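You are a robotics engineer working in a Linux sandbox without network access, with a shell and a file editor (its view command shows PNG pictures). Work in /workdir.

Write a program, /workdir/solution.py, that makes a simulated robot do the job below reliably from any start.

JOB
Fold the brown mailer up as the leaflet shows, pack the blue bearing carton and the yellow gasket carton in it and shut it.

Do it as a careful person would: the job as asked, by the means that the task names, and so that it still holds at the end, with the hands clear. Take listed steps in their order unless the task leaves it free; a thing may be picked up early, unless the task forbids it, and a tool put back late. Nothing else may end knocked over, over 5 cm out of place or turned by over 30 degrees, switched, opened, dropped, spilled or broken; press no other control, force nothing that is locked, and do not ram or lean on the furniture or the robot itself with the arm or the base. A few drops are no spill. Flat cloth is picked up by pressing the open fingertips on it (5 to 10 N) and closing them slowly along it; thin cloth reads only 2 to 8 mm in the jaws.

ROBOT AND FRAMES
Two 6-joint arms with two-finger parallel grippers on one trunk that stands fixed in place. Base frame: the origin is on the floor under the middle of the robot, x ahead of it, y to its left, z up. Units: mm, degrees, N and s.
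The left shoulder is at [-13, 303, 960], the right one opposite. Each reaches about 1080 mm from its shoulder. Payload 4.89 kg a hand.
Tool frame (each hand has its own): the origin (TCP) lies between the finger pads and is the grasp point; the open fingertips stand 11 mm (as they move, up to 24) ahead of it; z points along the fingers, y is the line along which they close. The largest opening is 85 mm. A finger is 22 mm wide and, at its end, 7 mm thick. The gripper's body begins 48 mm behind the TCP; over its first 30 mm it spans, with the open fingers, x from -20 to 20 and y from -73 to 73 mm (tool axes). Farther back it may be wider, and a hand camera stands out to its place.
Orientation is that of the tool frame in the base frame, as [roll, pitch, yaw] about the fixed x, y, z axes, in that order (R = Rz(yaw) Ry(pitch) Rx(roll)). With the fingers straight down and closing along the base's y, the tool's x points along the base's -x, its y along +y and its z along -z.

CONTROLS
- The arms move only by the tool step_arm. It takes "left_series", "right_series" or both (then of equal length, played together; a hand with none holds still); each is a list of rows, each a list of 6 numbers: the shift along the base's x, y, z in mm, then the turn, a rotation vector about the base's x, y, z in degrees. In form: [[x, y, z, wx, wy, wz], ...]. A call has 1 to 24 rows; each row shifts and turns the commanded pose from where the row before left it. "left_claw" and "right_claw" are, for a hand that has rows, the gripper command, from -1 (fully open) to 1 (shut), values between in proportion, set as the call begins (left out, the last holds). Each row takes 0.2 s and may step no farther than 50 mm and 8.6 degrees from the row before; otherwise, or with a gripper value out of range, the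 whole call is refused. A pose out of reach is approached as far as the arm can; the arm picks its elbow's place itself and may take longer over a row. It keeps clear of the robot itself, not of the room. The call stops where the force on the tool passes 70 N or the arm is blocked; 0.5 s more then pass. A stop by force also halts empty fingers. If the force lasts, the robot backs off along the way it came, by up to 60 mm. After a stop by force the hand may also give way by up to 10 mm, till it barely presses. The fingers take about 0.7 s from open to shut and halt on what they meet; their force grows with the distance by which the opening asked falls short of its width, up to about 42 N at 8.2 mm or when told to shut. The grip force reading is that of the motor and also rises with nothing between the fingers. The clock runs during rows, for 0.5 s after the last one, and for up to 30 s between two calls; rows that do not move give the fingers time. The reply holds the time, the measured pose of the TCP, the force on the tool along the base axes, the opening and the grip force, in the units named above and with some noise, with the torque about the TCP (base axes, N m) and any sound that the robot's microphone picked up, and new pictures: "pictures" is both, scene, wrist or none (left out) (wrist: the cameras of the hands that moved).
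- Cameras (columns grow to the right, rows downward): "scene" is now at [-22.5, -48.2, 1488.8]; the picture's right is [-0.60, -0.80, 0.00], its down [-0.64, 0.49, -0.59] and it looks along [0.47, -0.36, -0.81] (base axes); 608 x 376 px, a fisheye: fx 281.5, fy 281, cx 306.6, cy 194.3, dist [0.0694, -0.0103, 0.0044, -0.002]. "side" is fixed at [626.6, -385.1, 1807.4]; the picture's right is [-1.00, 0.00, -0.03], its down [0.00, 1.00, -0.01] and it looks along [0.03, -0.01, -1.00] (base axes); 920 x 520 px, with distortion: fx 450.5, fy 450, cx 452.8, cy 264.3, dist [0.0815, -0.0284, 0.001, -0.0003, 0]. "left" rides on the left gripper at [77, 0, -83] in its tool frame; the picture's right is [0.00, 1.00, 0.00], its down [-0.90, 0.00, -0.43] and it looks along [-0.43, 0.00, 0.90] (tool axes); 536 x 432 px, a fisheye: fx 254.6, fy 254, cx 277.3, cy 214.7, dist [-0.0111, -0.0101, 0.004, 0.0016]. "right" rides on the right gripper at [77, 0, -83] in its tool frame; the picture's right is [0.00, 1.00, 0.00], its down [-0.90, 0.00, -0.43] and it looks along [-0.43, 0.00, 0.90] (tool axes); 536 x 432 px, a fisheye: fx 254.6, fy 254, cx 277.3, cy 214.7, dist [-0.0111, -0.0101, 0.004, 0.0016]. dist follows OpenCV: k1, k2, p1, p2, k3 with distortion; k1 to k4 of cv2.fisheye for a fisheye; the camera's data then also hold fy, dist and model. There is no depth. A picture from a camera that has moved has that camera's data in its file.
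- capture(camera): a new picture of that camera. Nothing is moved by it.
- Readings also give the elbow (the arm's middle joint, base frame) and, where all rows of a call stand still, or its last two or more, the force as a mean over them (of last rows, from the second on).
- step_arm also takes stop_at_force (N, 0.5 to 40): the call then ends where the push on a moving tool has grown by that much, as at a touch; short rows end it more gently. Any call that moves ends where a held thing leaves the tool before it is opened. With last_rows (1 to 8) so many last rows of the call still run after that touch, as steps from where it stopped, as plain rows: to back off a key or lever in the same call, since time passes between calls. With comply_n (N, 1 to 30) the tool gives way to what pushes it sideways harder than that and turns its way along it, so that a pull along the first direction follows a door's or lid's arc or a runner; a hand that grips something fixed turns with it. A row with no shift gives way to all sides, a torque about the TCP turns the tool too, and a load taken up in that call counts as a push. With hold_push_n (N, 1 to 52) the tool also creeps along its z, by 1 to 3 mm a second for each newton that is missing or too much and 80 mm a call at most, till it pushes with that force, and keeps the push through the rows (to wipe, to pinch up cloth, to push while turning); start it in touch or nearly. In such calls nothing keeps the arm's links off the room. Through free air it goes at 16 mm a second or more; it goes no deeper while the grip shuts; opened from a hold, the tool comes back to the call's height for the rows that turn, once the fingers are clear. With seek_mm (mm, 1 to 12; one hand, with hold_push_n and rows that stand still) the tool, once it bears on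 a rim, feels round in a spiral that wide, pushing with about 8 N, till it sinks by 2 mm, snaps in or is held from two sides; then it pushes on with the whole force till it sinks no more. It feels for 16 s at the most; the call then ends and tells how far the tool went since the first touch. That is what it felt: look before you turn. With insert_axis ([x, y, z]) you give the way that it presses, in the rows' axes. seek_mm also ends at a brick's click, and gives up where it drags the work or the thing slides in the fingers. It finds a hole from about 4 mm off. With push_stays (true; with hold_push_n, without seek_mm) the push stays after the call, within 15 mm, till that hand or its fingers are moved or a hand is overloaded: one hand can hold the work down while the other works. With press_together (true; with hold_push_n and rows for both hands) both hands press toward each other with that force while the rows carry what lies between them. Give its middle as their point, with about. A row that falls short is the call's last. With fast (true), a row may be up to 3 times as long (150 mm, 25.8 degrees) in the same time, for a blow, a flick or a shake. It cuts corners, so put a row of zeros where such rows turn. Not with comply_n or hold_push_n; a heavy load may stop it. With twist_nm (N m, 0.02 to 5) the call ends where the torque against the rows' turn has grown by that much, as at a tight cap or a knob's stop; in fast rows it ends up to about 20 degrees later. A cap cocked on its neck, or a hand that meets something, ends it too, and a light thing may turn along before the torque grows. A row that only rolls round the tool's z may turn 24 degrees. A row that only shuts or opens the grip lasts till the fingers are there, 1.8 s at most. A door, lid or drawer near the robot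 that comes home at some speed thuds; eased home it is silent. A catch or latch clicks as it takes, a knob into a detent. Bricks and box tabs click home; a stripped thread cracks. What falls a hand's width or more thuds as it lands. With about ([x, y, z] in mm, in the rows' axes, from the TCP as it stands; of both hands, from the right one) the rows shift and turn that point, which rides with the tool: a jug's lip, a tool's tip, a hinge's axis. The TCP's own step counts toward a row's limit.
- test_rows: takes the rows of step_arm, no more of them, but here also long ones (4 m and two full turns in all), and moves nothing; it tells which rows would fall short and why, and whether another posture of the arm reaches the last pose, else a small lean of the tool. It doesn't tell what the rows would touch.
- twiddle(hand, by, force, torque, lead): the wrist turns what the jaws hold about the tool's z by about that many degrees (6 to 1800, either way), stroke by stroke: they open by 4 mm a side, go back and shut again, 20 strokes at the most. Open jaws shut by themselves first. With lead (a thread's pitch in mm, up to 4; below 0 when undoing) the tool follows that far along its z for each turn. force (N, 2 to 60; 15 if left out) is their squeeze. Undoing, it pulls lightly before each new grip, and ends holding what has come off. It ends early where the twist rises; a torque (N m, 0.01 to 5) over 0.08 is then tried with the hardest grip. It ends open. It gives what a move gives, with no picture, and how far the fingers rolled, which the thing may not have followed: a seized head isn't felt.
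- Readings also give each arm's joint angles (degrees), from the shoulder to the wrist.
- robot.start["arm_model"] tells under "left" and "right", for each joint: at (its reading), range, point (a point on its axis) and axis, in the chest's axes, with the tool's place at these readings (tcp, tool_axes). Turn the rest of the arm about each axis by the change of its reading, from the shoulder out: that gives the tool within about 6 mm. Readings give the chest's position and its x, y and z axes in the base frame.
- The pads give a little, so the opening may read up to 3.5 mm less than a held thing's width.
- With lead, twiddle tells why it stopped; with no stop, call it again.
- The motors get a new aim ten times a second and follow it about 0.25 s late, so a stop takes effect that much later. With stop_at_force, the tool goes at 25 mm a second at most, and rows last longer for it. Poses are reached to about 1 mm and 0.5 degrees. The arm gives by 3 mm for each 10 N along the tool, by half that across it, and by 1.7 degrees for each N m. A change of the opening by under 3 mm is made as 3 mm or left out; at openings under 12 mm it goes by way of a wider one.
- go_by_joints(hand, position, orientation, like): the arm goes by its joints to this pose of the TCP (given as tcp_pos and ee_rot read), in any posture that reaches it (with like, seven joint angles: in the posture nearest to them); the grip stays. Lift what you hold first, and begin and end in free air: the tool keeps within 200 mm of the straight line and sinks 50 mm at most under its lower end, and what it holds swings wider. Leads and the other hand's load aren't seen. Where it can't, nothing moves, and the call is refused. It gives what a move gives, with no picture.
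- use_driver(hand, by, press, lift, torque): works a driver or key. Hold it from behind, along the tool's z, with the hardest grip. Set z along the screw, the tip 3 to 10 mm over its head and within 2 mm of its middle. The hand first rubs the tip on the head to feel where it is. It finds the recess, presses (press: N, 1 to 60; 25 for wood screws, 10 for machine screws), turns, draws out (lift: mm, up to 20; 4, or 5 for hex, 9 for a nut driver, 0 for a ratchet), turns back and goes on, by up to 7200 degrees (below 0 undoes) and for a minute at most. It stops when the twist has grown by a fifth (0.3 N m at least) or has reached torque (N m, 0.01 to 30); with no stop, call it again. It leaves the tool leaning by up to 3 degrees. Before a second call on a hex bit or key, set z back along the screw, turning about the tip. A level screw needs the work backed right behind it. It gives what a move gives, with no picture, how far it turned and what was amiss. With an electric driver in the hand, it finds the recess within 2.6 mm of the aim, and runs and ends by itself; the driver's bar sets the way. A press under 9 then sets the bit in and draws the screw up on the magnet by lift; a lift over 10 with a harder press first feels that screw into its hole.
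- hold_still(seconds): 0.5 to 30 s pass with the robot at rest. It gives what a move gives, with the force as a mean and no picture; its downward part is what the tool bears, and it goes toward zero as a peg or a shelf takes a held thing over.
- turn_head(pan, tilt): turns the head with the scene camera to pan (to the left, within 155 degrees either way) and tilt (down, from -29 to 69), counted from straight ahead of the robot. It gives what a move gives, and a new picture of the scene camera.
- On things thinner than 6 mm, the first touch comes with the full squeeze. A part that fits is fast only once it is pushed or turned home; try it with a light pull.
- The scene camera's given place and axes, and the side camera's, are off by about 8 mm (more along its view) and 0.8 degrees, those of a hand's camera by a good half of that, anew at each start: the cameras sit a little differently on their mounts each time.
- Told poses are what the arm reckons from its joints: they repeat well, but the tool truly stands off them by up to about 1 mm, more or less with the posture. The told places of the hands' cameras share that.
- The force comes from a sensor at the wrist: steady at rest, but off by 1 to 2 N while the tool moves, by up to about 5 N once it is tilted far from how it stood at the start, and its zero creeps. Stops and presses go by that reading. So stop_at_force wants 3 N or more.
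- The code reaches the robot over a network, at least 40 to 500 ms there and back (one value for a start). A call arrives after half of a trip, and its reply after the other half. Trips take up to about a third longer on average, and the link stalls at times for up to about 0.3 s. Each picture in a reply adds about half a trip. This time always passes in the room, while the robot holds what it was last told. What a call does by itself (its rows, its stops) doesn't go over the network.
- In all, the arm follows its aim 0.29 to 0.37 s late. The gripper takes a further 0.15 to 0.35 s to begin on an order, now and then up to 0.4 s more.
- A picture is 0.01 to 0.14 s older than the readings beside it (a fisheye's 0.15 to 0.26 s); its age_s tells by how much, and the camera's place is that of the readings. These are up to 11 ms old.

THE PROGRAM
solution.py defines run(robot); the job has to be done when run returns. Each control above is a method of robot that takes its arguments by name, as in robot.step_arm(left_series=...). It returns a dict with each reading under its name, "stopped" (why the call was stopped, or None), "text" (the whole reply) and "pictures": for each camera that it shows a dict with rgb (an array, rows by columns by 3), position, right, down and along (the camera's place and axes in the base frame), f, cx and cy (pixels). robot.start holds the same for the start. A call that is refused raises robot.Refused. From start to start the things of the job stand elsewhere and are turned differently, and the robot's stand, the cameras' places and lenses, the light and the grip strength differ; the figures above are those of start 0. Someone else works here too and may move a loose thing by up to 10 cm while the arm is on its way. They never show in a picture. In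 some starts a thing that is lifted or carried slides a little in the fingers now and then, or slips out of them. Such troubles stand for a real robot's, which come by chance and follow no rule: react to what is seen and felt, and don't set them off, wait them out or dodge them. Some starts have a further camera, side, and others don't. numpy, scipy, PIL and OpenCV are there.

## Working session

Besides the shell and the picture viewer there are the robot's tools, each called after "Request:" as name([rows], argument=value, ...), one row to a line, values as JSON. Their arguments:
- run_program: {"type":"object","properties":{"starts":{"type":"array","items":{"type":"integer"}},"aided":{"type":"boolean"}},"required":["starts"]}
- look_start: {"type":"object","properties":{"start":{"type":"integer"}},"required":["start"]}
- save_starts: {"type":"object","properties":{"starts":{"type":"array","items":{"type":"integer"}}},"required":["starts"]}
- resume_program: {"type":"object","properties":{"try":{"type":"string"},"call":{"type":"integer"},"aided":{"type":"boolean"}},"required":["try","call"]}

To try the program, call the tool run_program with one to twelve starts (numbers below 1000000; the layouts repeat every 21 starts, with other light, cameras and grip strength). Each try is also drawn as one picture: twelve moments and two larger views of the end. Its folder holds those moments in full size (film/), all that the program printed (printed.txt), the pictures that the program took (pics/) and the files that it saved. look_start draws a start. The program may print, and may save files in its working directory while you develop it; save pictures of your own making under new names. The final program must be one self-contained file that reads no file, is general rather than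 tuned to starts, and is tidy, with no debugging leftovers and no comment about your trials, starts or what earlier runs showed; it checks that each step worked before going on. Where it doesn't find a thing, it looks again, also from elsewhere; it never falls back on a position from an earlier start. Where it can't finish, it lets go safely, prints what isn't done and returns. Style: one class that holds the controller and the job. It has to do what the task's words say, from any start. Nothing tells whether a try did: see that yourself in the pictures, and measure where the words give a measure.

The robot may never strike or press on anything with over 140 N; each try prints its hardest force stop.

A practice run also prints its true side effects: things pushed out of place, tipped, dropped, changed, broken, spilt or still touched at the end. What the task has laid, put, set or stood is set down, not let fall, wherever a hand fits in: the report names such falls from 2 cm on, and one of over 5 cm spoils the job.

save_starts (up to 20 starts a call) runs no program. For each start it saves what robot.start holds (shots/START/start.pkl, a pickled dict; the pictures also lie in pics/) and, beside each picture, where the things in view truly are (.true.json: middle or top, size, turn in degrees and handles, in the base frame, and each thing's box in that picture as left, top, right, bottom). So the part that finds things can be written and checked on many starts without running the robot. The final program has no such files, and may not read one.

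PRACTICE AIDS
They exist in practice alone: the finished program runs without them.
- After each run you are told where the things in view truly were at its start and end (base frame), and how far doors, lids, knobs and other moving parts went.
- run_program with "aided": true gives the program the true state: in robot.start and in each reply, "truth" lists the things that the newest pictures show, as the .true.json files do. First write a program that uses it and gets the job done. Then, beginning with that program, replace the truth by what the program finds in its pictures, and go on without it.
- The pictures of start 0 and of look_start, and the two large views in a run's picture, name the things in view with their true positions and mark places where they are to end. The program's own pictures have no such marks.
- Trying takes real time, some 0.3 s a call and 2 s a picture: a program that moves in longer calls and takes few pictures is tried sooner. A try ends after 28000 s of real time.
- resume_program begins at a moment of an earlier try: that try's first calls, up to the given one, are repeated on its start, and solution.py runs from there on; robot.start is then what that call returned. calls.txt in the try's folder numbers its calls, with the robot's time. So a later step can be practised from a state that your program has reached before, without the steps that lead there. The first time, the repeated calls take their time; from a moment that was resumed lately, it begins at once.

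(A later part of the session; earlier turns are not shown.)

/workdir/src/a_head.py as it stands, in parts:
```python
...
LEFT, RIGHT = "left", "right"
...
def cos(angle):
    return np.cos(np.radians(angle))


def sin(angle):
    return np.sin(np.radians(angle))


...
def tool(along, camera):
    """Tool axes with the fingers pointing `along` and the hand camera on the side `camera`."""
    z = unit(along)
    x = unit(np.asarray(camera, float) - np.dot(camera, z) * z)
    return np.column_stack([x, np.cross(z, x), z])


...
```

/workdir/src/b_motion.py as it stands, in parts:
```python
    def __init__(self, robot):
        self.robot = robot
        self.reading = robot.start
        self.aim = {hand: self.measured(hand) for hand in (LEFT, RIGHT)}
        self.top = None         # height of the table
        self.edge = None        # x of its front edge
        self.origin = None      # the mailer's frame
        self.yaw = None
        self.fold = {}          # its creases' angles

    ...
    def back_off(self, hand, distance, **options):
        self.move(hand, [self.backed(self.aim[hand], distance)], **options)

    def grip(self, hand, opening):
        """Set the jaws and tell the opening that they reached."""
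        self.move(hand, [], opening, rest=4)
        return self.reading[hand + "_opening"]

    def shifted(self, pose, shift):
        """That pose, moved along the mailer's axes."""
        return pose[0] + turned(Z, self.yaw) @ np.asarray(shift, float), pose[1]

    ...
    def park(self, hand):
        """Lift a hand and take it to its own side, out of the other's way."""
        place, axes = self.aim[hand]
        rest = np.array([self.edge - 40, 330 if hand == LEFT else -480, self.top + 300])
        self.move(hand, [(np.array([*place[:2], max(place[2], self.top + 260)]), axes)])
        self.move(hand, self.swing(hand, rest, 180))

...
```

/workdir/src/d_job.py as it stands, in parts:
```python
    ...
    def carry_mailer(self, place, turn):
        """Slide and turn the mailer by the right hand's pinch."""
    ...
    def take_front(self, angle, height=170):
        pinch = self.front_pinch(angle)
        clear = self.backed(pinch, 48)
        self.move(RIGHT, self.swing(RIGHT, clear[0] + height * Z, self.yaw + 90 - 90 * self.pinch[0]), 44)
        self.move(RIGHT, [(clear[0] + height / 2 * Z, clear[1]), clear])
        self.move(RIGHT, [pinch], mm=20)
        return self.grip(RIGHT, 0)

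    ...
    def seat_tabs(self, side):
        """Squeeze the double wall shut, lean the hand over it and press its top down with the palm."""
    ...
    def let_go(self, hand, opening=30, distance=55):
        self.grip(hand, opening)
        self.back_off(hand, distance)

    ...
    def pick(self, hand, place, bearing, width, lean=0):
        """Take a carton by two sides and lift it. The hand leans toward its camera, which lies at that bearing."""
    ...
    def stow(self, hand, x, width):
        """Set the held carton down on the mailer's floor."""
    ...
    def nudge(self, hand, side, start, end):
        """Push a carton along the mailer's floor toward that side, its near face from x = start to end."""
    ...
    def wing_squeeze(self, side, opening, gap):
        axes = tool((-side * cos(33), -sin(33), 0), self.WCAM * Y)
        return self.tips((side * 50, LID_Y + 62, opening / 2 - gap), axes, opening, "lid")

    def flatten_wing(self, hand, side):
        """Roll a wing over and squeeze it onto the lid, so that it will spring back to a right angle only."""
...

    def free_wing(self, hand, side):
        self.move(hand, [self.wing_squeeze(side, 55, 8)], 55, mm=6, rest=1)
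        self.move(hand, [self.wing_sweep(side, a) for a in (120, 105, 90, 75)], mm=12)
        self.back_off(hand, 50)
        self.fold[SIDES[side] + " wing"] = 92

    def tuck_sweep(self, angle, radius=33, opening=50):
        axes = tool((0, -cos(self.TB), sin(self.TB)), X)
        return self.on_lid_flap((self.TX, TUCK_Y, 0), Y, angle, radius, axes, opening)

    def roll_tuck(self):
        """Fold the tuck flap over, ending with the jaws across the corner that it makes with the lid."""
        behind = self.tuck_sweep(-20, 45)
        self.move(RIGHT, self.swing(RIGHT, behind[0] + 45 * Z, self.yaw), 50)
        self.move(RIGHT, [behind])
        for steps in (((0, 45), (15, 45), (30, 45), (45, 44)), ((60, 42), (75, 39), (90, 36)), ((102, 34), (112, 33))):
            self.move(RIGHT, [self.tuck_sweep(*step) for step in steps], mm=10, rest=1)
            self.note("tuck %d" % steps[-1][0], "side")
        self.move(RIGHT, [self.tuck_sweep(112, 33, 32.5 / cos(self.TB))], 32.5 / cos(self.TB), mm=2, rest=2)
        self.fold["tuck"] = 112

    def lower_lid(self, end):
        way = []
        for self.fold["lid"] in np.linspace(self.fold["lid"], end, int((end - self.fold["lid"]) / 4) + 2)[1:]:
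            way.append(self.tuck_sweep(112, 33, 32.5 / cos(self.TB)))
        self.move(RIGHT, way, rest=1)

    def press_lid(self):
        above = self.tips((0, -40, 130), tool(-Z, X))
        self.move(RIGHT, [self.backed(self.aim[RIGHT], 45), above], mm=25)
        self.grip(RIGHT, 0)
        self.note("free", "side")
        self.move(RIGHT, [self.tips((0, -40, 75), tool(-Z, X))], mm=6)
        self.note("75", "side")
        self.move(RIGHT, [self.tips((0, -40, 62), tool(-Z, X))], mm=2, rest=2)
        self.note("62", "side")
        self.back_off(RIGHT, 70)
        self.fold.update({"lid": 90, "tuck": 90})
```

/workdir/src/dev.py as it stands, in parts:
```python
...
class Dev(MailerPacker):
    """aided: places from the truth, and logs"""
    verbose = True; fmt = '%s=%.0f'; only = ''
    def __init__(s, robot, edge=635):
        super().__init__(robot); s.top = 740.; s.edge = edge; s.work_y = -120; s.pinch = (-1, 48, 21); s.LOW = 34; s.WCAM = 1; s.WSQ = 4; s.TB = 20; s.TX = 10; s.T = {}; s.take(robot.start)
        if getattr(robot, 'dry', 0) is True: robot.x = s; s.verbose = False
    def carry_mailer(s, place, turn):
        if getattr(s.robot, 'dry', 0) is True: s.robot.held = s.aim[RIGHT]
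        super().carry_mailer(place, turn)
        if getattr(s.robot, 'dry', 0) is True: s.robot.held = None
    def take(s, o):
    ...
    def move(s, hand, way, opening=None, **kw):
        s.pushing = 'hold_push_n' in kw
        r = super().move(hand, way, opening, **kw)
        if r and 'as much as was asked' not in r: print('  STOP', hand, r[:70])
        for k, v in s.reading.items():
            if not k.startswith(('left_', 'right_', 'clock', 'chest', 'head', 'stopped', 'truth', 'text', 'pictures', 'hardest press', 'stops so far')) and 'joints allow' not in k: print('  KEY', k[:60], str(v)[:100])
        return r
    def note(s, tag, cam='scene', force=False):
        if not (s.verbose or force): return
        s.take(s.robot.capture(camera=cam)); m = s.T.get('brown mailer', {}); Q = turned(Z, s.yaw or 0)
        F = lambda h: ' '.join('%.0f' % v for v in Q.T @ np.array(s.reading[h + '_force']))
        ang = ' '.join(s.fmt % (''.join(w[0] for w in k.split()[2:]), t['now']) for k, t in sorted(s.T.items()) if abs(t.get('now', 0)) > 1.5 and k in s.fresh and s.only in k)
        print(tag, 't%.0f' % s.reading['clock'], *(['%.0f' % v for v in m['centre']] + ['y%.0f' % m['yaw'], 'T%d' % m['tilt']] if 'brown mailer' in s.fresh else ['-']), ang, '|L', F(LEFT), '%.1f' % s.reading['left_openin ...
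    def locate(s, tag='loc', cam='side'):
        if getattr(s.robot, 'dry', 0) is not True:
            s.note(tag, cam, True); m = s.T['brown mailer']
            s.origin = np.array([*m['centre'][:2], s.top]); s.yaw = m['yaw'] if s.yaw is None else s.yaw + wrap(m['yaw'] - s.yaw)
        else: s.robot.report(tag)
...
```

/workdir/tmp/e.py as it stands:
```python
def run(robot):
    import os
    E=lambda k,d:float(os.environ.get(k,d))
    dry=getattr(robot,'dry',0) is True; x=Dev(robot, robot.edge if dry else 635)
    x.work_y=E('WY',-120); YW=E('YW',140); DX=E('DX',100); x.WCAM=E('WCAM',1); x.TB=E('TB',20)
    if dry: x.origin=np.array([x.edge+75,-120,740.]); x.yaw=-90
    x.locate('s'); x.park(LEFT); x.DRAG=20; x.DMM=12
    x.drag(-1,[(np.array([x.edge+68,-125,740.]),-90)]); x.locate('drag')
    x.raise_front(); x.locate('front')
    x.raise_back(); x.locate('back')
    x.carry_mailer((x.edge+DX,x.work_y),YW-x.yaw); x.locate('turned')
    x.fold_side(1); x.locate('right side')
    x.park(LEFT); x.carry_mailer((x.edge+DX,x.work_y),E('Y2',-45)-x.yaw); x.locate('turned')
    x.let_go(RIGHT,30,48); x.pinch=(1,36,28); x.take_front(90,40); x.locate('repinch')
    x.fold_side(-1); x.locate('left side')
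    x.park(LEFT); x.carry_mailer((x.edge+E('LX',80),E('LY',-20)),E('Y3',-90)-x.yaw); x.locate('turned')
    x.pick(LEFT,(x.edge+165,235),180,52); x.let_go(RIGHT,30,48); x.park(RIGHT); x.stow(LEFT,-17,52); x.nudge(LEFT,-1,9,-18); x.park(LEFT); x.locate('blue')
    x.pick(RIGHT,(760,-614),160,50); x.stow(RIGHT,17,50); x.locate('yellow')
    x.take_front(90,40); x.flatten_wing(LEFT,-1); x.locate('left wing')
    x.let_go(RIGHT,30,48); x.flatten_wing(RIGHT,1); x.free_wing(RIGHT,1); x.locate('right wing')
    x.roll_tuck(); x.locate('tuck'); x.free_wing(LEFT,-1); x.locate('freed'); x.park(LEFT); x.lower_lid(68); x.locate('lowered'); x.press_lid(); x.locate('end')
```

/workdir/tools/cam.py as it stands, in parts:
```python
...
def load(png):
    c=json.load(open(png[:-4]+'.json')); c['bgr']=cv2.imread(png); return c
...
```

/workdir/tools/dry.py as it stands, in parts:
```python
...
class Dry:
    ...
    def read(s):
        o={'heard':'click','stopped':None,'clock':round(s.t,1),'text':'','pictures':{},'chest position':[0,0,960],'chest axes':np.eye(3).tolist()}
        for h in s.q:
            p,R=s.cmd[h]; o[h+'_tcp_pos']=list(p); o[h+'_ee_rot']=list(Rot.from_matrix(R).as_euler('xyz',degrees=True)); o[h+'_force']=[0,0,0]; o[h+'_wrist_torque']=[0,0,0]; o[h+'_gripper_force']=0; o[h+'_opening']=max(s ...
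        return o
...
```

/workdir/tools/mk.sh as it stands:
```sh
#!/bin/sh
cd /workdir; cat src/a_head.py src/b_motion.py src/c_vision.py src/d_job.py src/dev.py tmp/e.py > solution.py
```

```bash
cd /workdir; sed -i "s/^        self.fold = {}          # its creases' angles/&\n        self.clicks = 0/" src/b_motion.py; tools/mk.sh; V=1 python3 tools/dry.py 585 690 2>&1 | cut -c1-170 | grep -v "^held" | awk '/^== /{print; next} /^(s|drag|front|back|right side) /{next} {print}'
```

```text
== edge 585
  KEY heard click
  KEY heard click
  KEY heard click
  KEY heard click
  KEY heard click
  KEY heard click
  KEY heard click
  KEY heard click
  KEY heard click
  KEY heard click
  KEY heard click
  KEY heard click
  KEY heard click
  KEY heard click
  KEY heard click
  KEY heard click
  KEY heard click
       ('take_front:290', 'right') [143.  11.  19. 175.] (np.int64(3), np.int64(6))
  KEY heard click
  KEY heard click
  KEY heard click
  KEY heard click
  KEY heard click
  KEY heard click
  KEY heard click
  KEY heard click
  KEY heard click
  KEY heard click
  KEY heard click
  KEY heard click
  KEY heard click
  KEY heard click
  KEY heard click
  KEY heard click
  KEY heard click
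  KEY heard click
  KEY heard click
  KEY heard click
  KEY heard click
  KEY heard click
  KEY heard click
  KEY heard click
  KEY heard click
  KEY heard click
turned         t  91 r err  0.0 jump   8 table   94 gap  335 body  332 sing  69 margins [162  59  57 120  96  41] box 43
  KEY heard click
  KEY heard click
  KEY heard click
  KEY heard click
  KEY heard click
  KEY heard click
  KEY heard click
  KEY heard click
  KEY heard click
  KEY heard click
  KEY heard click
  KEY heard click
  KEY heard click
  KEY heard click
  KEY heard click
  KEY heard click
  KEY heard click
  KEY heard click
  KEY heard click
  KEY heard click
  KEY heard click
  KEY heard click
  KEY heard click
  KEY heard click
  KEY heard click
  KEY heard click
  KEY heard click
  KEY heard click
  KEY heard click
  KEY heard click
  KEY heard click
  KEY heard click
turned         t 167 l err  0.0 jump   6 table  201 gap   48 body  403 sing  90 margins [140  74  58 160  80  75] box 155
turned         t 167 r err  0.0 jump   9 table   95 gap  272 body  240 sing  69 margins [146  60  48 105  60  47] box 43
  KEY heard click
  KEY heard click
  KEY heard click
  KEY heard click
  KEY heard click
  KEY heard click
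repinch        t 180 r err  0.0 jump   9 table   80 gap  257 body  266 sing  70 margins [144  70  55 123  60  36] box 127
  KEY heard click
  KEY heard click
  KEY heard click
  KEY heard click
  KEY heard click
  KEY heard click
  KEY heard click
  KEY heard click
  KEY heard click
  KEY heard click
  KEY heard click
  KEY heard click
  KEY heard click
  KEY heard click
  KEY heard click
  KEY heard click
  KEY heard click
  KEY heard click
  KEY heard click
  KEY heard click
  KEY heard click
  KEY heard click
  KEY heard click
  KEY heard click
  KEY heard click
  KEY heard click
  KEY heard click
  KEY heard click
  KEY heard click
left side      t 241 l err  0.0 jump  13 table   28 gap   59 body   63 sing  48 margins [128  41  24  14  38  90] box 36
  KEY heard click
  KEY heard click
  KEY heard click
turned         t 247 l err  0.0 jump  10 table  201 gap  111 body  403 sing  90 margins [140  74  58 160  80 100] box 155
turned         t 247 r err  0.0 jump  10 table   80 gap  335 body  304 sing  62 margins [159  72  57 126 102  45] box 134
  KEY heard click
  KEY heard click
  KEY heard click
  KEY heard click
  KEY heard click
  KEY heard click
  KEY heard click
  KEY heard click
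  KEY heard click
  KEY heard click
  KEY heard click
  KEY heard click
  KEY heard click
  KEY heard click
  KEY heard click
  KEY heard click
  KEY heard click
  KEY heard click
  KEY heard click
  KEY heard click
  KEY heard click
blue           t 284 l err  0.0 jump   7 table   65 gap  260 body  369 sing  90 margins [143  62  58 143  80 148] box 51
blue           t 284 r err  0.0 jump   6 table   80 gap  260 body  304 sing  62 margins [147  78  53 126  80  95] box 134
  KEY heard click
  KEY heard click
  KEY heard click
  KEY heard click
  KEY heard click
  KEY heard click
  KEY heard click
  KEY heard click
  KEY heard click
  KEY heard click
  KEY heard click
yellow         t 307 r err  0.0 jump   5 table   66 gap  282 body  366 sing  90 margins [144  65  59 143  80 153] box 51
  KEY heard click
  KEY heard click
  KEY heard click
  KEY heard click
  KEY heard click
  KEY heard click
  KEY heard click
  KEY heard click
  KEY heard click
  KEY heard click
  KEY heard click
  KEY heard click
left wing      t 331 r err  0.0 jump   8 table   80 gap  285 body  304 sing  62 margins [148  76  56 126  80  95] box 133
left wing      t 331 l err  0.0 jump   9 table  125 gap  165 body  395 sing  33 margins [160  64  57 148  80  75] box 144
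  KEY heard click
  KEY heard click
  KEY heard click
  KEY heard click
  KEY heard click
  KEY heard click
  KEY heard click
  KEY heard click
  KEY heard click
  KEY heard click
  KEY heard click
  KEY heard click
  KEY heard click
right wing     t 357 r err  0.0 jump   8 table   80 gap  145 body  304 sing  33 margins [157  64  55 122  74  78] box 134
  KEY heard click
  KEY heard click
  KEY heard click
  KEY heard click
  KEY heard click
  KEY heard click
tuck           t 374 r err 63.8 jump  30 table  163 gap   52 body  303 sing  39 margins [151  33 -14 104  73  99] box 148
       ('roll_tuck:506', 'right') [ 82. 316. -11. 224.] (np.int64(4), np.int64(5))
       ('roll_tuck:507', 'right') [ 72. 305. -14. 216.] (np.int64(3), np.int64(5))
       ('roll_tuck:509', 'right') [ 52. 303. -14. 194.] (np.int64(4), np.int64(5))
       ('roll_tuck:511', 'right') [ 52. 317.  -1. 195.] (np.int64(4), np.int64(5))
  KEY heard click
  KEY heard click
  KEY heard click
freed          t 378 l err  0.0 jump   5 table  130 gap   50 body  395 sing  33 margins [165  68  76 147 136  79] box 170
  KEY heard click
  KEY heard click
  KEY heard click
lowered        t 388 l err  0.0 jump   9 table  192 gap  143 body  403 sing  34 margins [165  75  58 140  80  93] box 276
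lowered        t 388 r err  0.0 jump  19 table  114 gap  257 body  168 sing  69 margins [139  52  26  82  59 101] box 160
  KEY heard click
  KEY heard click
  KEY heard click
  KEY heard click
  KEY heard click
end            t 398 r err  0.0 jump  13 table  128 gap  250 body  158 sing  67 margins [137  74  48  83  57 109] box 175
== edge 690
  KEY heard click
  KEY heard click
  KEY heard click
  KEY heard click
  KEY heard click
  KEY heard click
  KEY heard click
  KEY heard click
  KEY heard click
  KEY heard click
  KEY heard click
  KEY heard click
  KEY heard click
  KEY heard click
  KEY heard click
  KEY heard click
  KEY heard click
  KEY heard click
  KEY heard click
  KEY heard click
  KEY heard click
  KEY heard click
  KEY heard click
  KEY heard click
  KEY heard click
  KEY heard click
  KEY heard click
  KEY heard click
  KEY heard click
  KEY heard click
  KEY heard click
  KEY heard click
  KEY heard click
  KEY heard click
  KEY heard click
  KEY heard click
  KEY heard click
  KEY heard click
  KEY heard click
  KEY heard click
  KEY heard click
  KEY heard click
  KEY heard click
turned         t  91 r err  0.0 jump  10 table   94 gap  335 body  330 sing  69 margins [163  38  17 130  96  40] box 43
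  KEY heard click
  KEY heard click
  KEY heard click
  KEY heard click
  KEY heard click
  KEY heard click
  KEY heard click
  KEY heard click
  KEY heard click
  KEY heard click
  KEY heard click
  KEY heard click
  KEY heard click
  KEY heard click
  KEY heard click
  KEY heard click
  KEY heard click
  KEY heard click
  KEY heard click
  KEY heard click
  KEY heard click
  KEY heard click
  KEY heard click
  KEY heard click
  KEY heard click
  KEY heard click
  KEY heard click
  KEY heard click
  KEY heard click
  KEY heard click
  KEY heard click
  KEY heard click
turned         t 167 l err  0.0 jump   6 table  201 gap   46 body  382 sing  90 margins [143  62  41 156  80  72] box 155
turned         t 167 r err  0.0 jump   9 table   95 gap  272 body  331 sing  69 margins [149  42  26 113  61  47] box 43
  KEY heard click
  KEY heard click
  KEY heard click
  KEY heard click
  KEY heard click
  KEY heard click
repinch        t 180 r err  0.0 jump   9 table   80 gap  257 body  353 sing  70 margins [148  56  48 130  60  36] box 127
  KEY heard click
  KEY heard click
  KEY heard click
  KEY heard click
  KEY heard click
  KEY heard click
  KEY heard click
  KEY heard click
  KEY heard click
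  KEY heard click
  KEY heard click
  KEY heard click
  KEY heard click
  KEY heard click
  KEY heard click
  KEY heard click
  KEY heard click
  KEY heard click
  KEY heard click
  KEY heard click
  KEY heard click
  KEY heard click
  KEY heard click
  KEY heard click
  KEY heard click
  KEY heard click
  KEY heard click
  KEY heard click
  KEY heard click
left side      t 241 l err  0.0 jump  14 table   28 gap   59 body  165 sing  49 margins [133  44  38  31  39  95] box 36
  KEY heard click
  KEY heard click
  KEY heard click
turned         t 247 l err  0.0 jump  10 table  201 gap  111 body  382 sing  90 margins [144  62  40 156  80 104] box 155
turned         t 247 r err  0.0 jump   9 table   80 gap  335 body  389 sing  62 margins [161  59  61 136 102  44] box 134
  KEY heard click
  KEY heard click
  KEY heard click
  KEY heard click
  KEY heard click
  KEY heard click
  KEY heard click
  KEY heard click
  KEY heard click
  KEY heard click
  KEY heard click
  KEY heard click
  KEY heard click
  KEY heard click
  KEY heard click
  KEY heard click
  KEY heard click
  KEY heard click
  KEY heard click
  KEY heard click
  KEY heard click
blue           t 284 l err  0.0 jump  11 table   65 gap  260 body  345 sing  90 margins [146  50  34 153  80 151] box 51
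blue           t 284 r err  0.0 jump   6 table   80 gap  260 body  389 sing  62 margins [151  69  68 136  80  93] box 134
  KEY heard click
  KEY heard click
  KEY heard click
  KEY heard click
  KEY heard click
  KEY heard click
  KEY heard click
  KEY heard click
  KEY heard click
  KEY heard click
  KEY heard click
yellow         t 306 r err  0.0 jump   4 table   66 gap  282 body  371 sing  90 margins [144  56  58 144  80 156] box 51
  KEY heard click
  KEY heard click
  KEY heard click
  KEY heard click
  KEY heard click
  KEY heard click
  KEY heard click
  KEY heard click
  KEY heard click
  KEY heard click
  KEY heard click
  KEY heard click
left wing      t 331 r err  0.0 jump   8 table   80 gap  285 body  389 sing  62 margins [151  64  61 136  80  93] box 133
left wing      t 331 l err  0.0 jump  14 table  125 gap  165 body  359 sing  33 margins [161  48  16 148  80  76] box 144
  KEY heard click
  KEY heard click
  KEY heard click
  KEY heard click
  KEY heard click
  KEY heard click
  KEY heard click
  KEY heard click
  KEY heard click
  KEY heard click
  KEY heard click
  KEY heard click
  KEY heard click
right wing     t 357 r err  0.0 jump   8 table   80 gap  145 body  366 sing  33 margins [159  50  24 131  74  78] box 134
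  KEY heard click
  KEY heard click
  KEY heard click
  KEY heard click
  KEY heard click
  KEY heard click
tuck           t 373 r err 133.5 jump  17 table  163 gap   83 body  336 sing  38 margins [153  40  13 119  73  98] box 106
  KEY heard click
  KEY heard click
  KEY heard click
freed          t 378 l err  0.0 jump   4 table  130 gap   75 body  382 sing  33 margins [166  56  58 159 136  80] box 170
  KEY heard click
  KEY heard click
  KEY heard click
lowered        t 387 l err  0.0 jump   9 table  192 gap  167 body  397 sing  34 margins [166  61  38 128  80  92] box 276
lowered        t 387 r err 57.0 jump  22 table  114 gap  257 body  263 sing  72 margins [144  40   3  89  62 100] box 168
       ('lower_lid:518', 'right') [309. 324.   3. 212.] (np.int64(2), np.int64(4))
  KEY heard click
  KEY heard click
  KEY heard click
  KEY heard click
  KEY heard click
end            t 398 r err  0.0 jump  13 table  128 gap  250 body  245 sing  71 margins [143  64  62  89  61 105] box 176
```

```bash
cd /workdir; python3 - <<'EOF'
p='/workdir/src/dev.py'; s=open(p).read()
s=s.replace("and 'joints allow' not in k:","and 'joints allow' not in k and s.verbose:")
open(p,'w').write(s)
p='/workdir/src/d_job.py'; s=open(p).read()
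s=s.replace("""        axes = tool((0, -cos(self.TB), sin(self.TB)), X)
""","""        lean = np.interp(angle, [0, 45, 112], [8, 10, self.TB])
        axes = tool((0, -cos(lean), sin(lean)), self.TCAM * X)
""").replace("behind[0] + 45 * Z, self.yaw), 50)","behind[0] + 45 * Z, self.yaw + 90 - 90 * self.TCAM), 50)")
s=s.replace("""    def free_wing(""","""    def tilt_lid(self, end):
        way = []
        for self.fold["lid"] in np.linspace(self.fold["lid"], end, 5)[1:]:
            way.append(self.wing_squeeze(-1, self.WSQ, 0))
        self.move(LEFT, way, rest=1)

    def free_wing(""")
s=s.replace("tool(-Z, X))","tool(-Z, self.TCAM * X))")
open(p,'w').write(s)
EOF
sed -i 's/s.TB = 20;/s.TB = 26; s.TCAM = 1;/' src/dev.py
sed -i "s/x.TB=E('TB',20)/x.TCAM=E('TCAM',1)/; s/E('LX',80),E('LY',-20)/E('LX',70),E('LY',-90)/; s/x.flatten_wing(LEFT,-1); /x.flatten_wing(LEFT,-1); x.tilt_lid(8); /" tmp/e_full.py
cp tmp/e_full.py tmp/e.py; tools/mk.sh; for t in 1 -1; do TCAM=$t V=1 python3 tools/dry.py 585 690 2>&1 | cut -c1-150 | awk '/^== /{print; p=0} /^blue/{p=1} p&&!/^held/{print}' | grep -v "^yellow\|^blue"; done
```

```text
== edge 585
left wing      t 333 r err  0.0 jump   8 table   80 gap  335 body  297 sing  62 margins [154  81  51 127  80  87] box 133
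left wing      t 333 l err  0.0 jump  10 table  125 gap  160 body  376 sing  33 margins [154  62  52 119  80  69] box 144
right wing     t 360 r err  0.0 jump   8 table   80 gap  142 body  297 sing  33 margins [155  73  49 122  74  83] box 105
tuck           t 374 r err  0.0 jump  10 table  166 gap   52 body  400 sing  38 margins [155  63  41 131  75  98] box 148
freed          t 379 l err  0.0 jump   4 table  130 gap   52 body  358 sing  33 margins [160  67  66 116 135  68] box 170
lowered        t 388 l err  0.0 jump  13 table  193 gap  145 body  390 sing  33 margins [165  77  58 134  80  83] box 276
lowered        t 388 r err  0.0 jump   7 table  122 gap  327 body  179 sing  75 margins [146  69  45  85  65  99] box 172
end            t 398 r err  0.0 jump  14 table  128 gap  320 body  177 sing  75 margins [145  79  42  87  65 104] box 176
== edge 690
left wing      t 333 r err  0.0 jump   8 table   80 gap  335 body  384 sing  62 margins [156  70  69 137  80  86] box 133
left wing      t 333 l err  4.3 jump  18 table  125 gap  160 body  338 sing  33 margins [156  43   5 132  80  71] box 144
       ('flatten_wing:483', 'left') [234. 338.   5. 262.] (np.int64(5), np.int64(4))
right wing     t 359 r err  0.0 jump   8 table   80 gap  142 body  384 sing  33 margins [157  60  44 129  75  83] box 105
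tuck           t 373 r err 40.2 jump  24 table  166 gap   52 body  311 sing  38 margins [157  33 -10 111  75  97] box 145
       ('roll_tuck:513', 'right') [ 85. 340.  -1. 213.] (np.int64(4), np.int64(5))
       ('roll_tuck:516', 'right') [ 53. 311. -10. 198.] (np.int64(4), np.int64(5))
       ('roll_tuck:518', 'right') [ 52. 314.  -8. 200.] (np.int64(4), np.int64(5))
freed          t 378 l err  0.0 jump   3 table  130 gap   52 body  385 sing  33 margins [162  57  69 129 135  70] box 170
lowered        t 387 l err  0.0 jump  13 table  193 gap  145 body  408 sing  33 margins [166  66  55 142  80  83] box 276
lowered        t 387 r err  0.0 jump  23 table  122 gap  327 body  272 sing  78 margins [151  51  26  92  68  97] box 179
end            t 397 r err  0.0 jump  13 table  128 gap  320 body  261 sing  77 margins [150  69  56  93  67 101] box 177
== edge 585
left wing      t 333 r err  0.0 jump   8 table   80 gap  335 body  297 sing  62 margins [154  81  51 127  80  87] box 133
left wing      t 333 l err  0.0 jump  10 table  125 gap  160 body  376 sing  33 margins [154  62  52 119  80  69] box 144
right wing     t 360 r err  0.0 jump   8 table   80 gap  142 body  297 sing  33 margins [155  73  49 122  74  83] box 105
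tuck           t 371 r err  0.0 jump   8 table  180 gap    2 body  393 sing  40 margins [155  65  53 147  80  70] box 148
       ('roll_tuck:516', 'right') [  2. 403.  53. 199.] (np.int64(5), np.int64(5))
       ('roll_tuck:518', 'right') [  5. 403.  53. 200.] (np.int64(5), np.int64(5))
freed          t 376 l err  0.0 jump   4 table  130 gap    7 body  358 sing  33 margins [160  67  66 116 135  68] box 170
       ('free_wing:500', 'left') [  7. 358.  67. 139.] (np.int64(5), np.int64(5))
       ('free_wing:501', 'left') [ 18. 362.  67. 131.] (np.int64(5), np.int64(5))
lowered        t 385 l err  0.0 jump  13 table  193 gap   93 body  390 sing  33 margins [165  77  58 134  80  83] box 276
lowered        t 385 r err  0.0 jump   7 table  122 gap  308 body  179 sing  75 margins [146  69  45  85  65  66] box 172
end            t 395 r err  0.0 jump  14 table  128 gap  294 body  177 sing  75 margins [145  79  42  87  65  65] box 176
== edge 690
left wing      t 333 r err  0.0 jump   8 table   80 gap  335 body  384 sing  62 margins [156  70  69 137  80  86] box 133
left wing      t 333 l err  4.3 jump  18 table  125 gap  160 body  338 sing  33 margins [156  43   5 132  80  71] box 144
       ('flatten_wing:483', 'left') [234. 338.   5. 262.] (np.int64(5), np.int64(4))
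right wing     t 359 r err  0.0 jump   8 table   80 gap  142 body  384 sing  33 margins [157  60  44 129  75  83] box 105
tuck           t 370 r err  5.9 jump  17 table  180 gap    2 body  314 sing  40 margins [157  34  -9 117  80  72] box 145
       ('roll_tuck:516', 'right') [  2. 322.  -2. 198.] (np.int64(5), np.int64(5))
       ('roll_tuck:518', 'right') [  5. 314.  -9. 200.] (np.int64(5), np.int64(5))
freed          t 375 l err  0.0 jump   3 table  130 gap    7 body  385 sing  33 margins [162  57  69 129 135  70] box 170
       ('free_wing:500', 'left') [  7. 385.  57. 139.] (np.int64(5), np.int64(5))
       ('free_wing:501', 'left') [ 18. 385.  58. 131.] (np.int64(5), np.int64(5))
lowered        t 384 l err  0.0 jump  13 table  193 gap   93 body  408 sing  33 margins [166  66  55 142  80  83] box 276
lowered        t 384 r err  0.0 jump  23 table  122 gap  308 body  272 sing  78 margins [151  51  26  92  68  69] box 179
end            t 394 r err  0.0 jump  13 table  128 gap  294 body  261 sing  77 margins [150  69  56  93  67  68] box 177
```

```bash
cd /workdir; tail -1 runs/039_start4/calls.txt; cat > tmp/e.py <<'EOF'
def run(robot):
    x=Dev(robot,635); x.yaw=-50; x.locate('s','left'); x.pinch=(1,36,28)
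    x.fold={f'{h} {n}':90 for h in(LEFT,RIGHT) for n in("outer", "top", "inner", "back ear", "front ear")}; x.fold.update(front=90,back=90,lid=-6)
    x.only='left'; x.seat_tabs(-1); x.grip(LEFT,45); x.back_off(LEFT,85); x.note('seated',LEFT); x.only='lid'
    x.park(LEFT); x.carry_mailer((x.edge+70,-90),-90-x.yaw); x.locate('turned')
    x.pick(LEFT,(800,235),180,52); x.let_go(RIGHT,30,48); x.park(RIGHT); x.locate('free'); x.stow(LEFT,-17,52); x.nudge(LEFT,-1,9,-18); x.park(LEFT); x.locate('blue'); print(x.T['blue bearing carton']['centre'])
    x.pick(RIGHT,(760,-614),160,50); x.stow(RIGHT,17,50); x.park(RIGHT); x.locate('yellow'); print(x.T['yellow gasket carton']['centre'],x.T['blue bearing carton']['centre'])
    x.only=''; x.take_front(90,40); x.locate('held')
EOF
tools/mk.sh; python3 - <<'EOF'
import json
for k in json.load(open('/workdir/shots/4/pics/000_side.true.json')) if 0 else []: print(k)
import glob
f=glob.glob('/workdir/shots/4/**/*side.true.json',recursive=True)[0]
t=json.load(open(f)); t=t.get('things',t) if isinstance(t,dict) else t
for k in t:
    if 'carton' in k['name']: print(k)
EOF
```

```text
229 405.9 s capture
{'name': 'blue bearing carton', 'centre': [809.0, 65.0, 749.0], 'size': [52.0, 52.0, 18.0], 'yaw': 123.0, 'tilt': 0, 'foot_top_z': [740.0, 758.0], 'box': [268, 429, 307, 467]}
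{'name': 'yellow gasket carton', 'centre': [760.0, -614.0, 750.0], 'size': [75.0, 50.0, 20.0], 'yaw': 70.0, 'tilt': 0, 'foot_top_z': [740.0, 760.0], 'box': [527, 126, 580, 174]}
```

```bash
cd /workdir; sed -i 's/(760,-614),160,50/(760,-614),250,50/' tmp/e.py; tools/mk.sh
```

```text
(no output)
```

Request:
resume_program(try="runs/039_start4", call=229, aided=true)

```text
start 4: the program ran to its end; ended at 529 s after 63 calls; force stops 0; side effects: spares box front is still touched; picture: runs/040_start4/film.png
truly, at the start (base frame, mm): brown mailer middle [789.0, -264.0, 741.0], turned -86.0 degrees; blue bearing carton middle [809.0, 65.0, 749.0], turned 123.0 degrees; brown mailer inside top [793.0, -263.0, 743.0], turned -86.0 degrees; yellow gasket carton middle [760.0, -614.0, 750.0], turned 70.0 degrees; brown mailer left inner wall middle [777.0, -70.0, 741.0], turned to 0.0 degrees (shut 90.0, open 0.0); brown mailer left front ear middle [695.0, -154.0, 741.0], turned to -0.0 degrees (shut 90.0, open 0.0); brown mailer left wall top middle [779.0, -104.0, 741.0], turned to 0.0 degrees (shut 90.0, open 0.0); brown mailer left outer wall middle [781.0, -139.0, 741.0], turned to -0.0 degrees (shut 90.0, open 0.0); brown mailer right front ear middle [710.0, -384.0, 741.0], turned to -0.0 degrees (shut 90.0, open 0.0); brown mailer front wall middle [701.0, -269.0, 741.0], turned to 0.0 degrees (shut 90.0, open 0.0); brown mailer left back ear middle [868.0, -143.0, 741.0], turned to 0.0 degrees (shut 90.0, open 0.0); brown mailer right inner wall middle [801.0, -457.0, 741.0], turned to 0.0 degrees (shut 90.0, open 0.0); brown mailer right wall top middle [799.0, -423.0, 741.0], turned to 0.0 degrees (shut 90.0, open 0.0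); brown mailer right outer wall middle [797.0, -388.0, 741.0], turned to -0.0 degrees (shut 90.0, open 0.0)
truly, at the end (base frame, mm): brown mailer middle [700.0, -97.0, 741.0], turned -91.0 degrees; blue bearing carton middle [708.0, -40.0, 752.0], turned 92.0 degrees; brown mailer inside top [704.0, -97.0, 743.0], turned -91.0 degrees; yellow gasket carton middle [703.0, -114.0, 753.0], turned -1.0 degrees; brown mailer front wall middle [644.0, -96.0, 773.0], turned to 90.0 degrees (shut 90.0, open 0.0); brown mailer right wall top middle [699.0, -187.0, 805.0], turned to 86.6 degrees (shut 90.0, open 0.0); brown mailer right inner wall middle [699.0, -184.0, 774.0], turned to 92.8 degrees (shut 90.0, open 0.0); brown mailer right outer wall middle [699.0, -191.0, 773.0], turned to 89.6 degrees (shut 90.0, open 0.0); brown mailer back wall middle [757.0, -98.0, 773.0], turned to 89.7 degrees (shut 90.0, open 0.0); brown mailer lid middle [764.0, -98.0, 859.0], turned to -7.1 degrees (shut 90.0, open 0.0); brown mailer left front ear middle [670.0, -7.0, 772.0], turned to 89.5 degrees (shut 90.0, open 0.0); brown mailer right lid wing middle [762.0, -204.0, 859.0], turned to 0.1 degrees (shut 90.0, open 0.0); brown mailer left inner wall middle [702.0, -11.0, 773.0], turned to 85.3 degrees (shut 90.0, open 0.0); brown mailer left wall top middle [702.0, -7.0, 804.0], turned to 94.0 degrees (shut 90.0, open 0.0); brown mailer left outer wall middle [702.0, -4.0, 773.0], turned to 89.6 degrees (shut 90.0, open 0.0); brown mailer left back ear middle [733.0, -8.0, 772.0], turned to 89.5 degrees (shut 90.0, open 0.0)
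truly, parts that move: brown mailer left inner wall turns from 90 (shut) to 0 (open) degrees: 0 at the start, 0 to 104.4 on the way, 85.3 at the end; brown mailer left front ear turns from 90 (shut) to 0 (open) degrees: -0 at the start, -0 to 91.8 on the way, 89.5 at the end; brown mailer left wall top turns from 90 (shut) to 0 (open) degrees: 0 at the start, 0 to 99.3 on the way, 94 at the end; brown mailer left outer wall turns from 90 (shut) to 0 (open) degrees: -0 at the start, -0 to 90.4 on the way, 89.6 at the end; brown mailer right front ear turns from 90 (shut) to 0 (open) degrees: -0 at the start, -0 to 89.5 on the way, 89.5 at the end; brown mailer front wall turns from 90 (shut) to 0 (open) degrees: 0 at the start, 0 to 90.3 on the way, 90 at the end; brown mailer left back ear turns from 90 (shut) to 0 (open) degrees: 0 at the start, 0 to 92.8 on the way, 89.5 at the end; brown mailer right inner wall turns from 90 (shut) to 0 (open) degrees: 0 at the start, 0 to 92.8 on the way, 92.8 at the end
s t406 749 -132 742 y-49 T0 bw=90 fw=90 lbe=90 lfe=90 liw=98 low=90 lwt=81 rbe=90 riw=93 row=90 rwt=87 |L -0 1 0 45.2 |R -0 1 0 3.3
squeezed t411 748 -131 743 y-49 T1 lbe=90 lfe=90 liw=98 low=90 lwt=82 |L 1 1 2 9.9 |R -1 1 2 3.3
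  OFF l [-1.2  0.6 -6.2] 1.2 416.5 [-1.2 -0.6 -1.8]
leaned t418 748 -131 742 y-49 T0 lbe=90 lfe=90 liw=96 low=90 lwt=84 |L 0 -2 -1 10.6 |R -1 1 1 3.3
  OFF l [1.7 0.3 4.8] 0.5 421.9 [-5.5  1.4 17. ]
pressed t422 748 -132 742 y-49 T0 lbe=90 lfe=90 liw=94 low=90 lwt=86 |L -5 -3 17 10.6 |R 2 -0 -1 2.6
seated t432 748 -132 742 y-49 T0 lbe=90 lfe=90 liw=93 low=90 lwt=86 |L -1 0 -0 44.9 |R 0 1 0 2.6
turned t440 705 -89 742 y-90 T0 l=-7 |L -1 0 -0 44.9 |R -0 1 -1 3.3
held 52.1 18.3 weight 1.3
free t461 705 -89 741 y-90 T0 l=-7 |L -0 -0 -1 52.1 |R -0 0 -0 30.0
  OFF l [ 1.5 -0.1  4.4] 1.5 468.1 [-2.7  0.2 20.4]
down t470 699 -113 743 y-92 T1 l=-6 |L 0 -1 2 52.1 |R -0 0 0 30.0
blue t487 699 -97 741 y-91 T0  |L -0 -0 -0 0.0 |R -1 0 -0 30.0
[707.0, -40.0, 752.0]
held 49.5 5.7 weight 1.6
down t509 699 -97 741 y-91 T0 l=-7 |L -1 -1 0 0.0 |R -1 1 1 49.5
yellow t518 699 -97 741 y-91 T0  |L -0 -0 -0 0.0 |R -1 1 1 56.4
[702.0, -114.0, 753.0] [707.0, -40.0, 752.0]
held t528 700 -97 741 y-91 T0 bw=90 fw=90 lfe=90 liw=85 low=90 lwt=94 l=-7 rfe=90 riw=93 row=90 rwt=87 |L -1 -0 0 0.0 |R 0 2 -1 2.6
```

```bash
cd /workdir; tail -75 runs/040_start4/calls.txt | awk '{printf "%s %s %s; ", $1,$2,substr($4,1,4)}'; ls runs/040_start4/pics | grep png | tr '\n' ' '
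```

```text
218 390.3 step; 219 390.6 capt; 220 393.5 step; 221 393.9 capt; 222 396.0 step; 223 396.3 capt; 224 399.3 step; 225 399.6 capt; 226 402.5 step; 227 402.9 capt; 228 405.6 step; 229 405.9 capt; 230 406.4 capt; 231 408.7 step; 232 410.7 step; 233 411.0 capt; 234 413.5 step; 235 416.5 step; 236 418.5 step; 237 418.8 capt; 238 421.9 step; 239 422.2 capt; 240 425.6 step; 241 428.3 step; 242 430.9 step; 243 432.2 step; 244 432.6 capt; 245 434.5 step; 246 437.8 step; 247 440.2 step; 248 440.6 capt; 249 442.9 step; 250 445.1 step; 251 447.5 step; 252 449.6 step; 253 451.6 step; 254 454.1 step; 255 455.5 step; 256 457.3 step; 257 460.7 step; 258 461.0 capt; 259 462.6 step; 260 465.9 step; 261 468.1 step; 262 469.5 step; 263 469.8 capt; 264 472.1 step; 265 474.1 step; 266 475.8 step; 267 477.6 step; 268 479.9 step; 269 481.5 step; 270 483.2 step; 271 486.6 step; 272 486.9 capt; 273 490.1 step; 274 492.2 step; 275 494.8 step; 276 497.1 step; 277 499.1 step; 278 500.5 step; 279 505.1 step; 280 507.2 step; 281 509.1 step; 282 509.4 capt; 283 511.9 step; 284 513.9 step; 285 515.4 step; 286 518.2 step; 287 518.5 capt; 288 522.1 step; 289 524.0 step; 290 525.6 step; 291 528.4 step; 292 528.7 capt; 279_left.png 280_left.png 283_left.png 287_left.png 289_left.png 295_left.png 299_side.png 310_side.png 315_left.png 325_side.png 336_right.png 341_side.png 347_side.png 
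```

View /workdir/runs/040_start4/film.png

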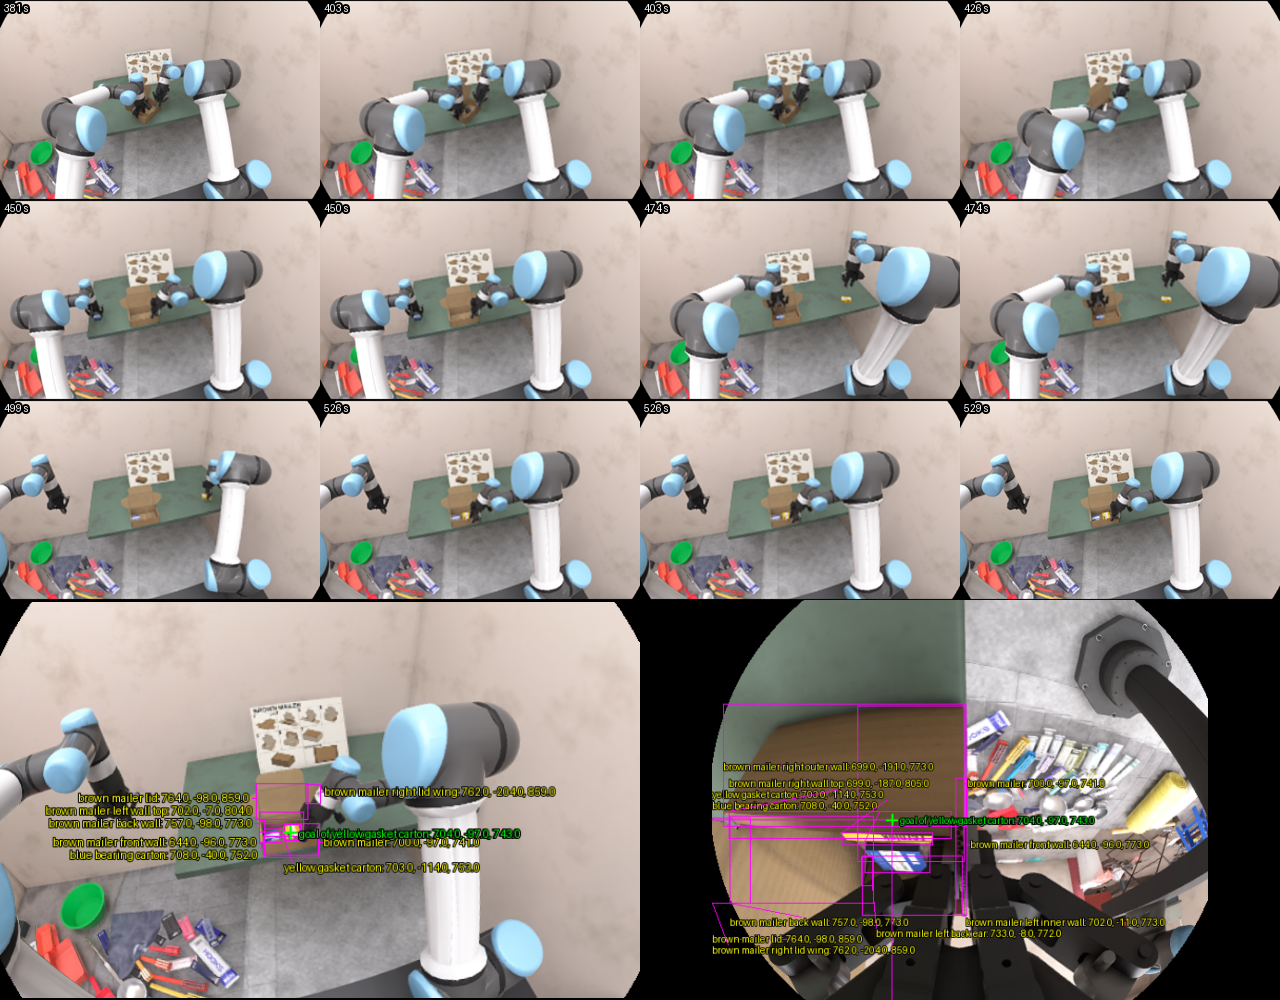

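```bash
cd /workdir
cat > tmp/e.py <<'EOF'
def run(robot):
    x=Dev(robot,635); x.yaw=-90; x.locate('s'); x.pinch=(1,36,28)
    x.fold={f'{h} {n}':90 for h in(LEFT,RIGHT) for n in("outer", "top", "inner", "back ear", "front ear")}; x.fold.update(front=90,back=90,lid=-7)
    x.skip=('wall','ear')
    x.flatten_wing(LEFT,-1); x.tilt_lid(8); x.note('tilted','side')
    x.let_go(RIGHT,30,48); x.note('let go','side'); x.flatten_wing(RIGHT,1); x.free_wing(RIGHT,1); x.note('right wing','side')
    x.roll_tuck(); x.note('tuck','side'); x.free_wing(LEFT,-1); x.note('freed','side')
    x.move(LEFT,[x.shifted(x.aim[LEFT],(-100,0,0))])
    for e in (20,32,44,56,62,68): x.lower_lid(e); x.note('lid %d'%e,'side')
    x.press_lid(); x.park(RIGHT); x.locate('end')
EOF
sed -i "s/and s.only in k)/and s.only in k and not any(w in k for w in s.skip))/; s/only = ''/only = ''; skip = ()/" src/dev.py; tools/mk.sh
```

```text
(no output)
```

Request:
resume_program(try="runs/040_start4", call=292, aided=true)

```text
start 4: the program ran to its end; ended at 660 s after 79 calls; force stops 2, the hardest at 74 N; side effects: spares box on the floor; picture: runs/041_start4/film.png
truly, at the start (base frame, mm): brown mailer middle [789.0, -264.0, 741.0], turned -86.0 degrees; blue bearing carton middle [809.0, 65.0, 749.0], turned 123.0 degrees; brown mailer inside top [793.0, -263.0, 743.0], turned -86.0 degrees; yellow gasket carton middle [760.0, -614.0, 750.0], turned 70.0 degrees; brown mailer left inner wall middle [777.0, -70.0, 741.0], turned to 0.0 degrees (shut 90.0, open 0.0); brown mailer left front ear middle [695.0, -154.0, 741.0], turned to -0.0 degrees (shut 90.0, open 0.0); brown mailer left wall top middle [779.0, -104.0, 741.0], turned to 0.0 degrees (shut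 90.0, open 0.0); brown mailer left outer wall middle [781.0, -139.0, 741.0], turned to -0.0 degrees (shut 90.0, open 0.0); brown mailer right front ear middle [710.0, -384.0, 741.0], turned to -0.0 degrees (shut 90.0, open 0.0); brown mailer front wall middle [701.0, -269.0, 741.0], turned to 0.0 degrees (shut 90.0, open 0.0); brown mailer left back ear middle [868.0, -143.0, 741.0], turned to 0.0 degrees (shut 90.0, open 0.0); brown mailer right inner wall middle [801.0, -457.0, 741.0], turned to 0.0 degrees (shut 90.0, open 0.0); brown mailer right wall top middle [799.0, -423.0, 741.0], turned to 0.0 degrees (shut 90.0, open 0.0); brown mailer right outer wall middle [797.0, -388.0, 741.0], turned to -0.0 degrees (shut 90.0, open 0.0)
truly, at the end (base frame, mm): brown mailer middle [365.0, -63.0, 66.0], turned -102.0 degrees; blue bearing carton middle [499.0, -184.0, 34.0], turned 32.0 degrees; brown mailer inside top [366.0, -63.0, 62.0], turned -102.0 degrees; yellow gasket carton middle [464.0, -105.0, 13.0], turned 165.0 degrees
truly, parts that move: brown mailer left inner wall turns from 90 (shut) to 0 (open) degrees: 0 at the start, 0 to 98.3 on the way, 85.4 at the end; brown mailer left front ear turns from 90 (shut) to 0 (open) degrees: -0 at the start, -0 to 89.9 on the way, 89.5 at the end; brown mailer left wall top turns from 90 (shut) to 0 (open) degrees: 0 at the start, 0 to 95 on the way, 93.9 at the end; brown mailer left outer wall turns from 90 (shut) to 0 (open) degrees: -0 at the start, -0 to 90.4 on the way, 89.6 at the end; brown mailer right front ear turns from 90 (shut) to 0 (open) degrees: -0 at the start, -0 to -0 on the way, -0 at the end; brown mailer front wall turns from 90 (shut) to 0 (open) degrees: 0 at the start, 0 to 90.8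 on the way, 89.8 at the end; brown mailer left back ear turns from 90 (shut) to 0 (open) degrees: 0 at the start, 0 to 89.9 on the way, 89.5 at the end; brown mailer right inner wall turns from 90 (shut) to 0 (open) degrees: 0 at the start, 0 to 92.8 on the way, 85.2 at the end
8 701 -98 741 y-90 T0 llw=172 l=5 tf=-5 |L -1 -0 -2 7.9 |R -1 2 -1 30.0
  OFF r [-0.7 -2.   3. ] 0.4 566.8 [ 0.5 -3.6  2.5]
wing 45 t570 705 -99 742 y-87 T0 llw=172 l=6 rlw=30 tf=-5 |L -6 -0 -2 7.9 |R 6 2 -3 59.1
wing 90 t573 706 -101 742 y-87 T0 llw=172 l=6 rlw=95 tf=-5 |L -1 -1 -2 7.9 |R 1 3 -1 56.4
wing 125 t575 706 -101 742 y-87 T0 llw=172 l=6 rlw=121 tf=-5 |L -2 0 -2 7.9 |R 1 1 -2 55.4
wing squeeze 36 t578 702 -100 742 y-90 T0 llw=172 l=5 rlw=139 tf=-5 |L -1 -1 -0 7.9 |R 2 2 -2 37.3
wing squeeze 20 t580 701 -98 741 y-91 T0 llw=172 l=5 rlw=155 tf=-5 |L -1 -3 -1 7.9 |R 1 4 -2 20.5
wing squeeze 4 t582 702 -98 741 y-91 T0 llw=172 l=6 rlw=172 tf=-5 |L -1 1 -2 7.9 |R -1 0 -1 8.2
right wing t588 709 -103 742 y-84 T0 llw=172 l=7 rlw=76 tf=-5 |L -1 -0 -2 7.9 |R -0 2 -3 55.1
  OFF r [ 0.7 -1.6  3.7] 0.1 598.8 [ 2.6 -0.9  4.9]
tuck 45 t599 701 -107 747 y-92 T3 llw=172 l=8 rlw=76 tf=31 |L 2 -4 2 7.9 |R 1 3 5 52.5
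tuck 90 t602 703 -99 741 y-91 T0 llw=172 l=7 rlw=76 tf=49 |L -0 -0 -3 7.9 |R -0 0 7 56.1
tuck 112 t604 704 -100 741 y-89 T0 llw=172 l=6 rlw=76 tf=59 |L -1 1 -3 7.9 |R -0 -2 10 57.8
tuck t608 702 -99 741 y-91 T0 llw=172 l=8 rlw=76 tf=57 |L -2 -7 -3 7.9 |R 0 7 6 41.9
freed t615 699 -100 741 y-92 T0 llw=103 l=18 rlw=75 tf=31 |L -0 -1 -2 54.8 |R 1 3 5 39.3
lid 20 t619 697 -100 742 y-93 T1 llw=103 l=22 rlw=74 tf=47 |L -1 -1 -2 54.8 |R -0 3 8 41.2
lid 32 t622 692 -100 745 y-92 T4 llw=103 l=22 rlw=74 tf=79 |L -1 -1 -1 54.8 |R 1 3 7 43.9
lid 44 t625 670 -99 742 y-92 T0 llw=103 l=22 rlw=73 tf=101 |L -1 -1 -2 54.8 |R 2 5 10 44.6
  OFF r [1.2 1.  4. ] 0.7 627.2 [ 4.6 -2.5 17.4]
lid 56 t627 670 -99 744 y-92 T5 llw=103 l=22 rlw=73 tf=108 |L -0 -1 -2 54.8 |R 2 5 17 63.4
  OFF r [2.3 0.9 6.2] 0.8 629.2 [ 5.2 -3.4 25.3]
lid 62 t629 670 -99 745 y-92 T7 llw=103 l=23 rlw=72 tf=115 |L -1 -1 -1 54.8 |R 3 5 25 76.9
  OFF r [ 2.3  1.  11.6] 0.6 631.3 [-1.6 -3.4 47.9]
lid 68 t631 669 -99 747 y-92 T10 llw=103 l=23 rlw=72 tf=115 |L -1 -1 -2 54.8 |R 3 -2 48 77.2
free t642 625 -89 742 y-91 T0 llw=103 l=3 rlw=76 tf=115 |L -0 -1 -2 54.8 |R 0 2 2 47.5
  STOP right stopped in row 6 (right hand): the force on the tool passed its limit 
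75 t648 626 -89 750 y-91 T9 llw=103 l=24 rlw=77 tf=115 |L -0 -1 -2 54.8 |R 1 -3 13 64.7
  STOP right stopped in row 18 (right hand): the force on the tool passed its limit
62 t652 626 -89 750 y-91 T8 llw=103 l=25 rlw=77 tf=115 |L -1 -1 -1 54.8 |R 2 -3 11 65.3
  KEY heard thud, thud, thud, thud
end t660 365 -63 66 y-102 T97  |L -0 -1 -2 54.8 |R -0 2 0 0.0
```

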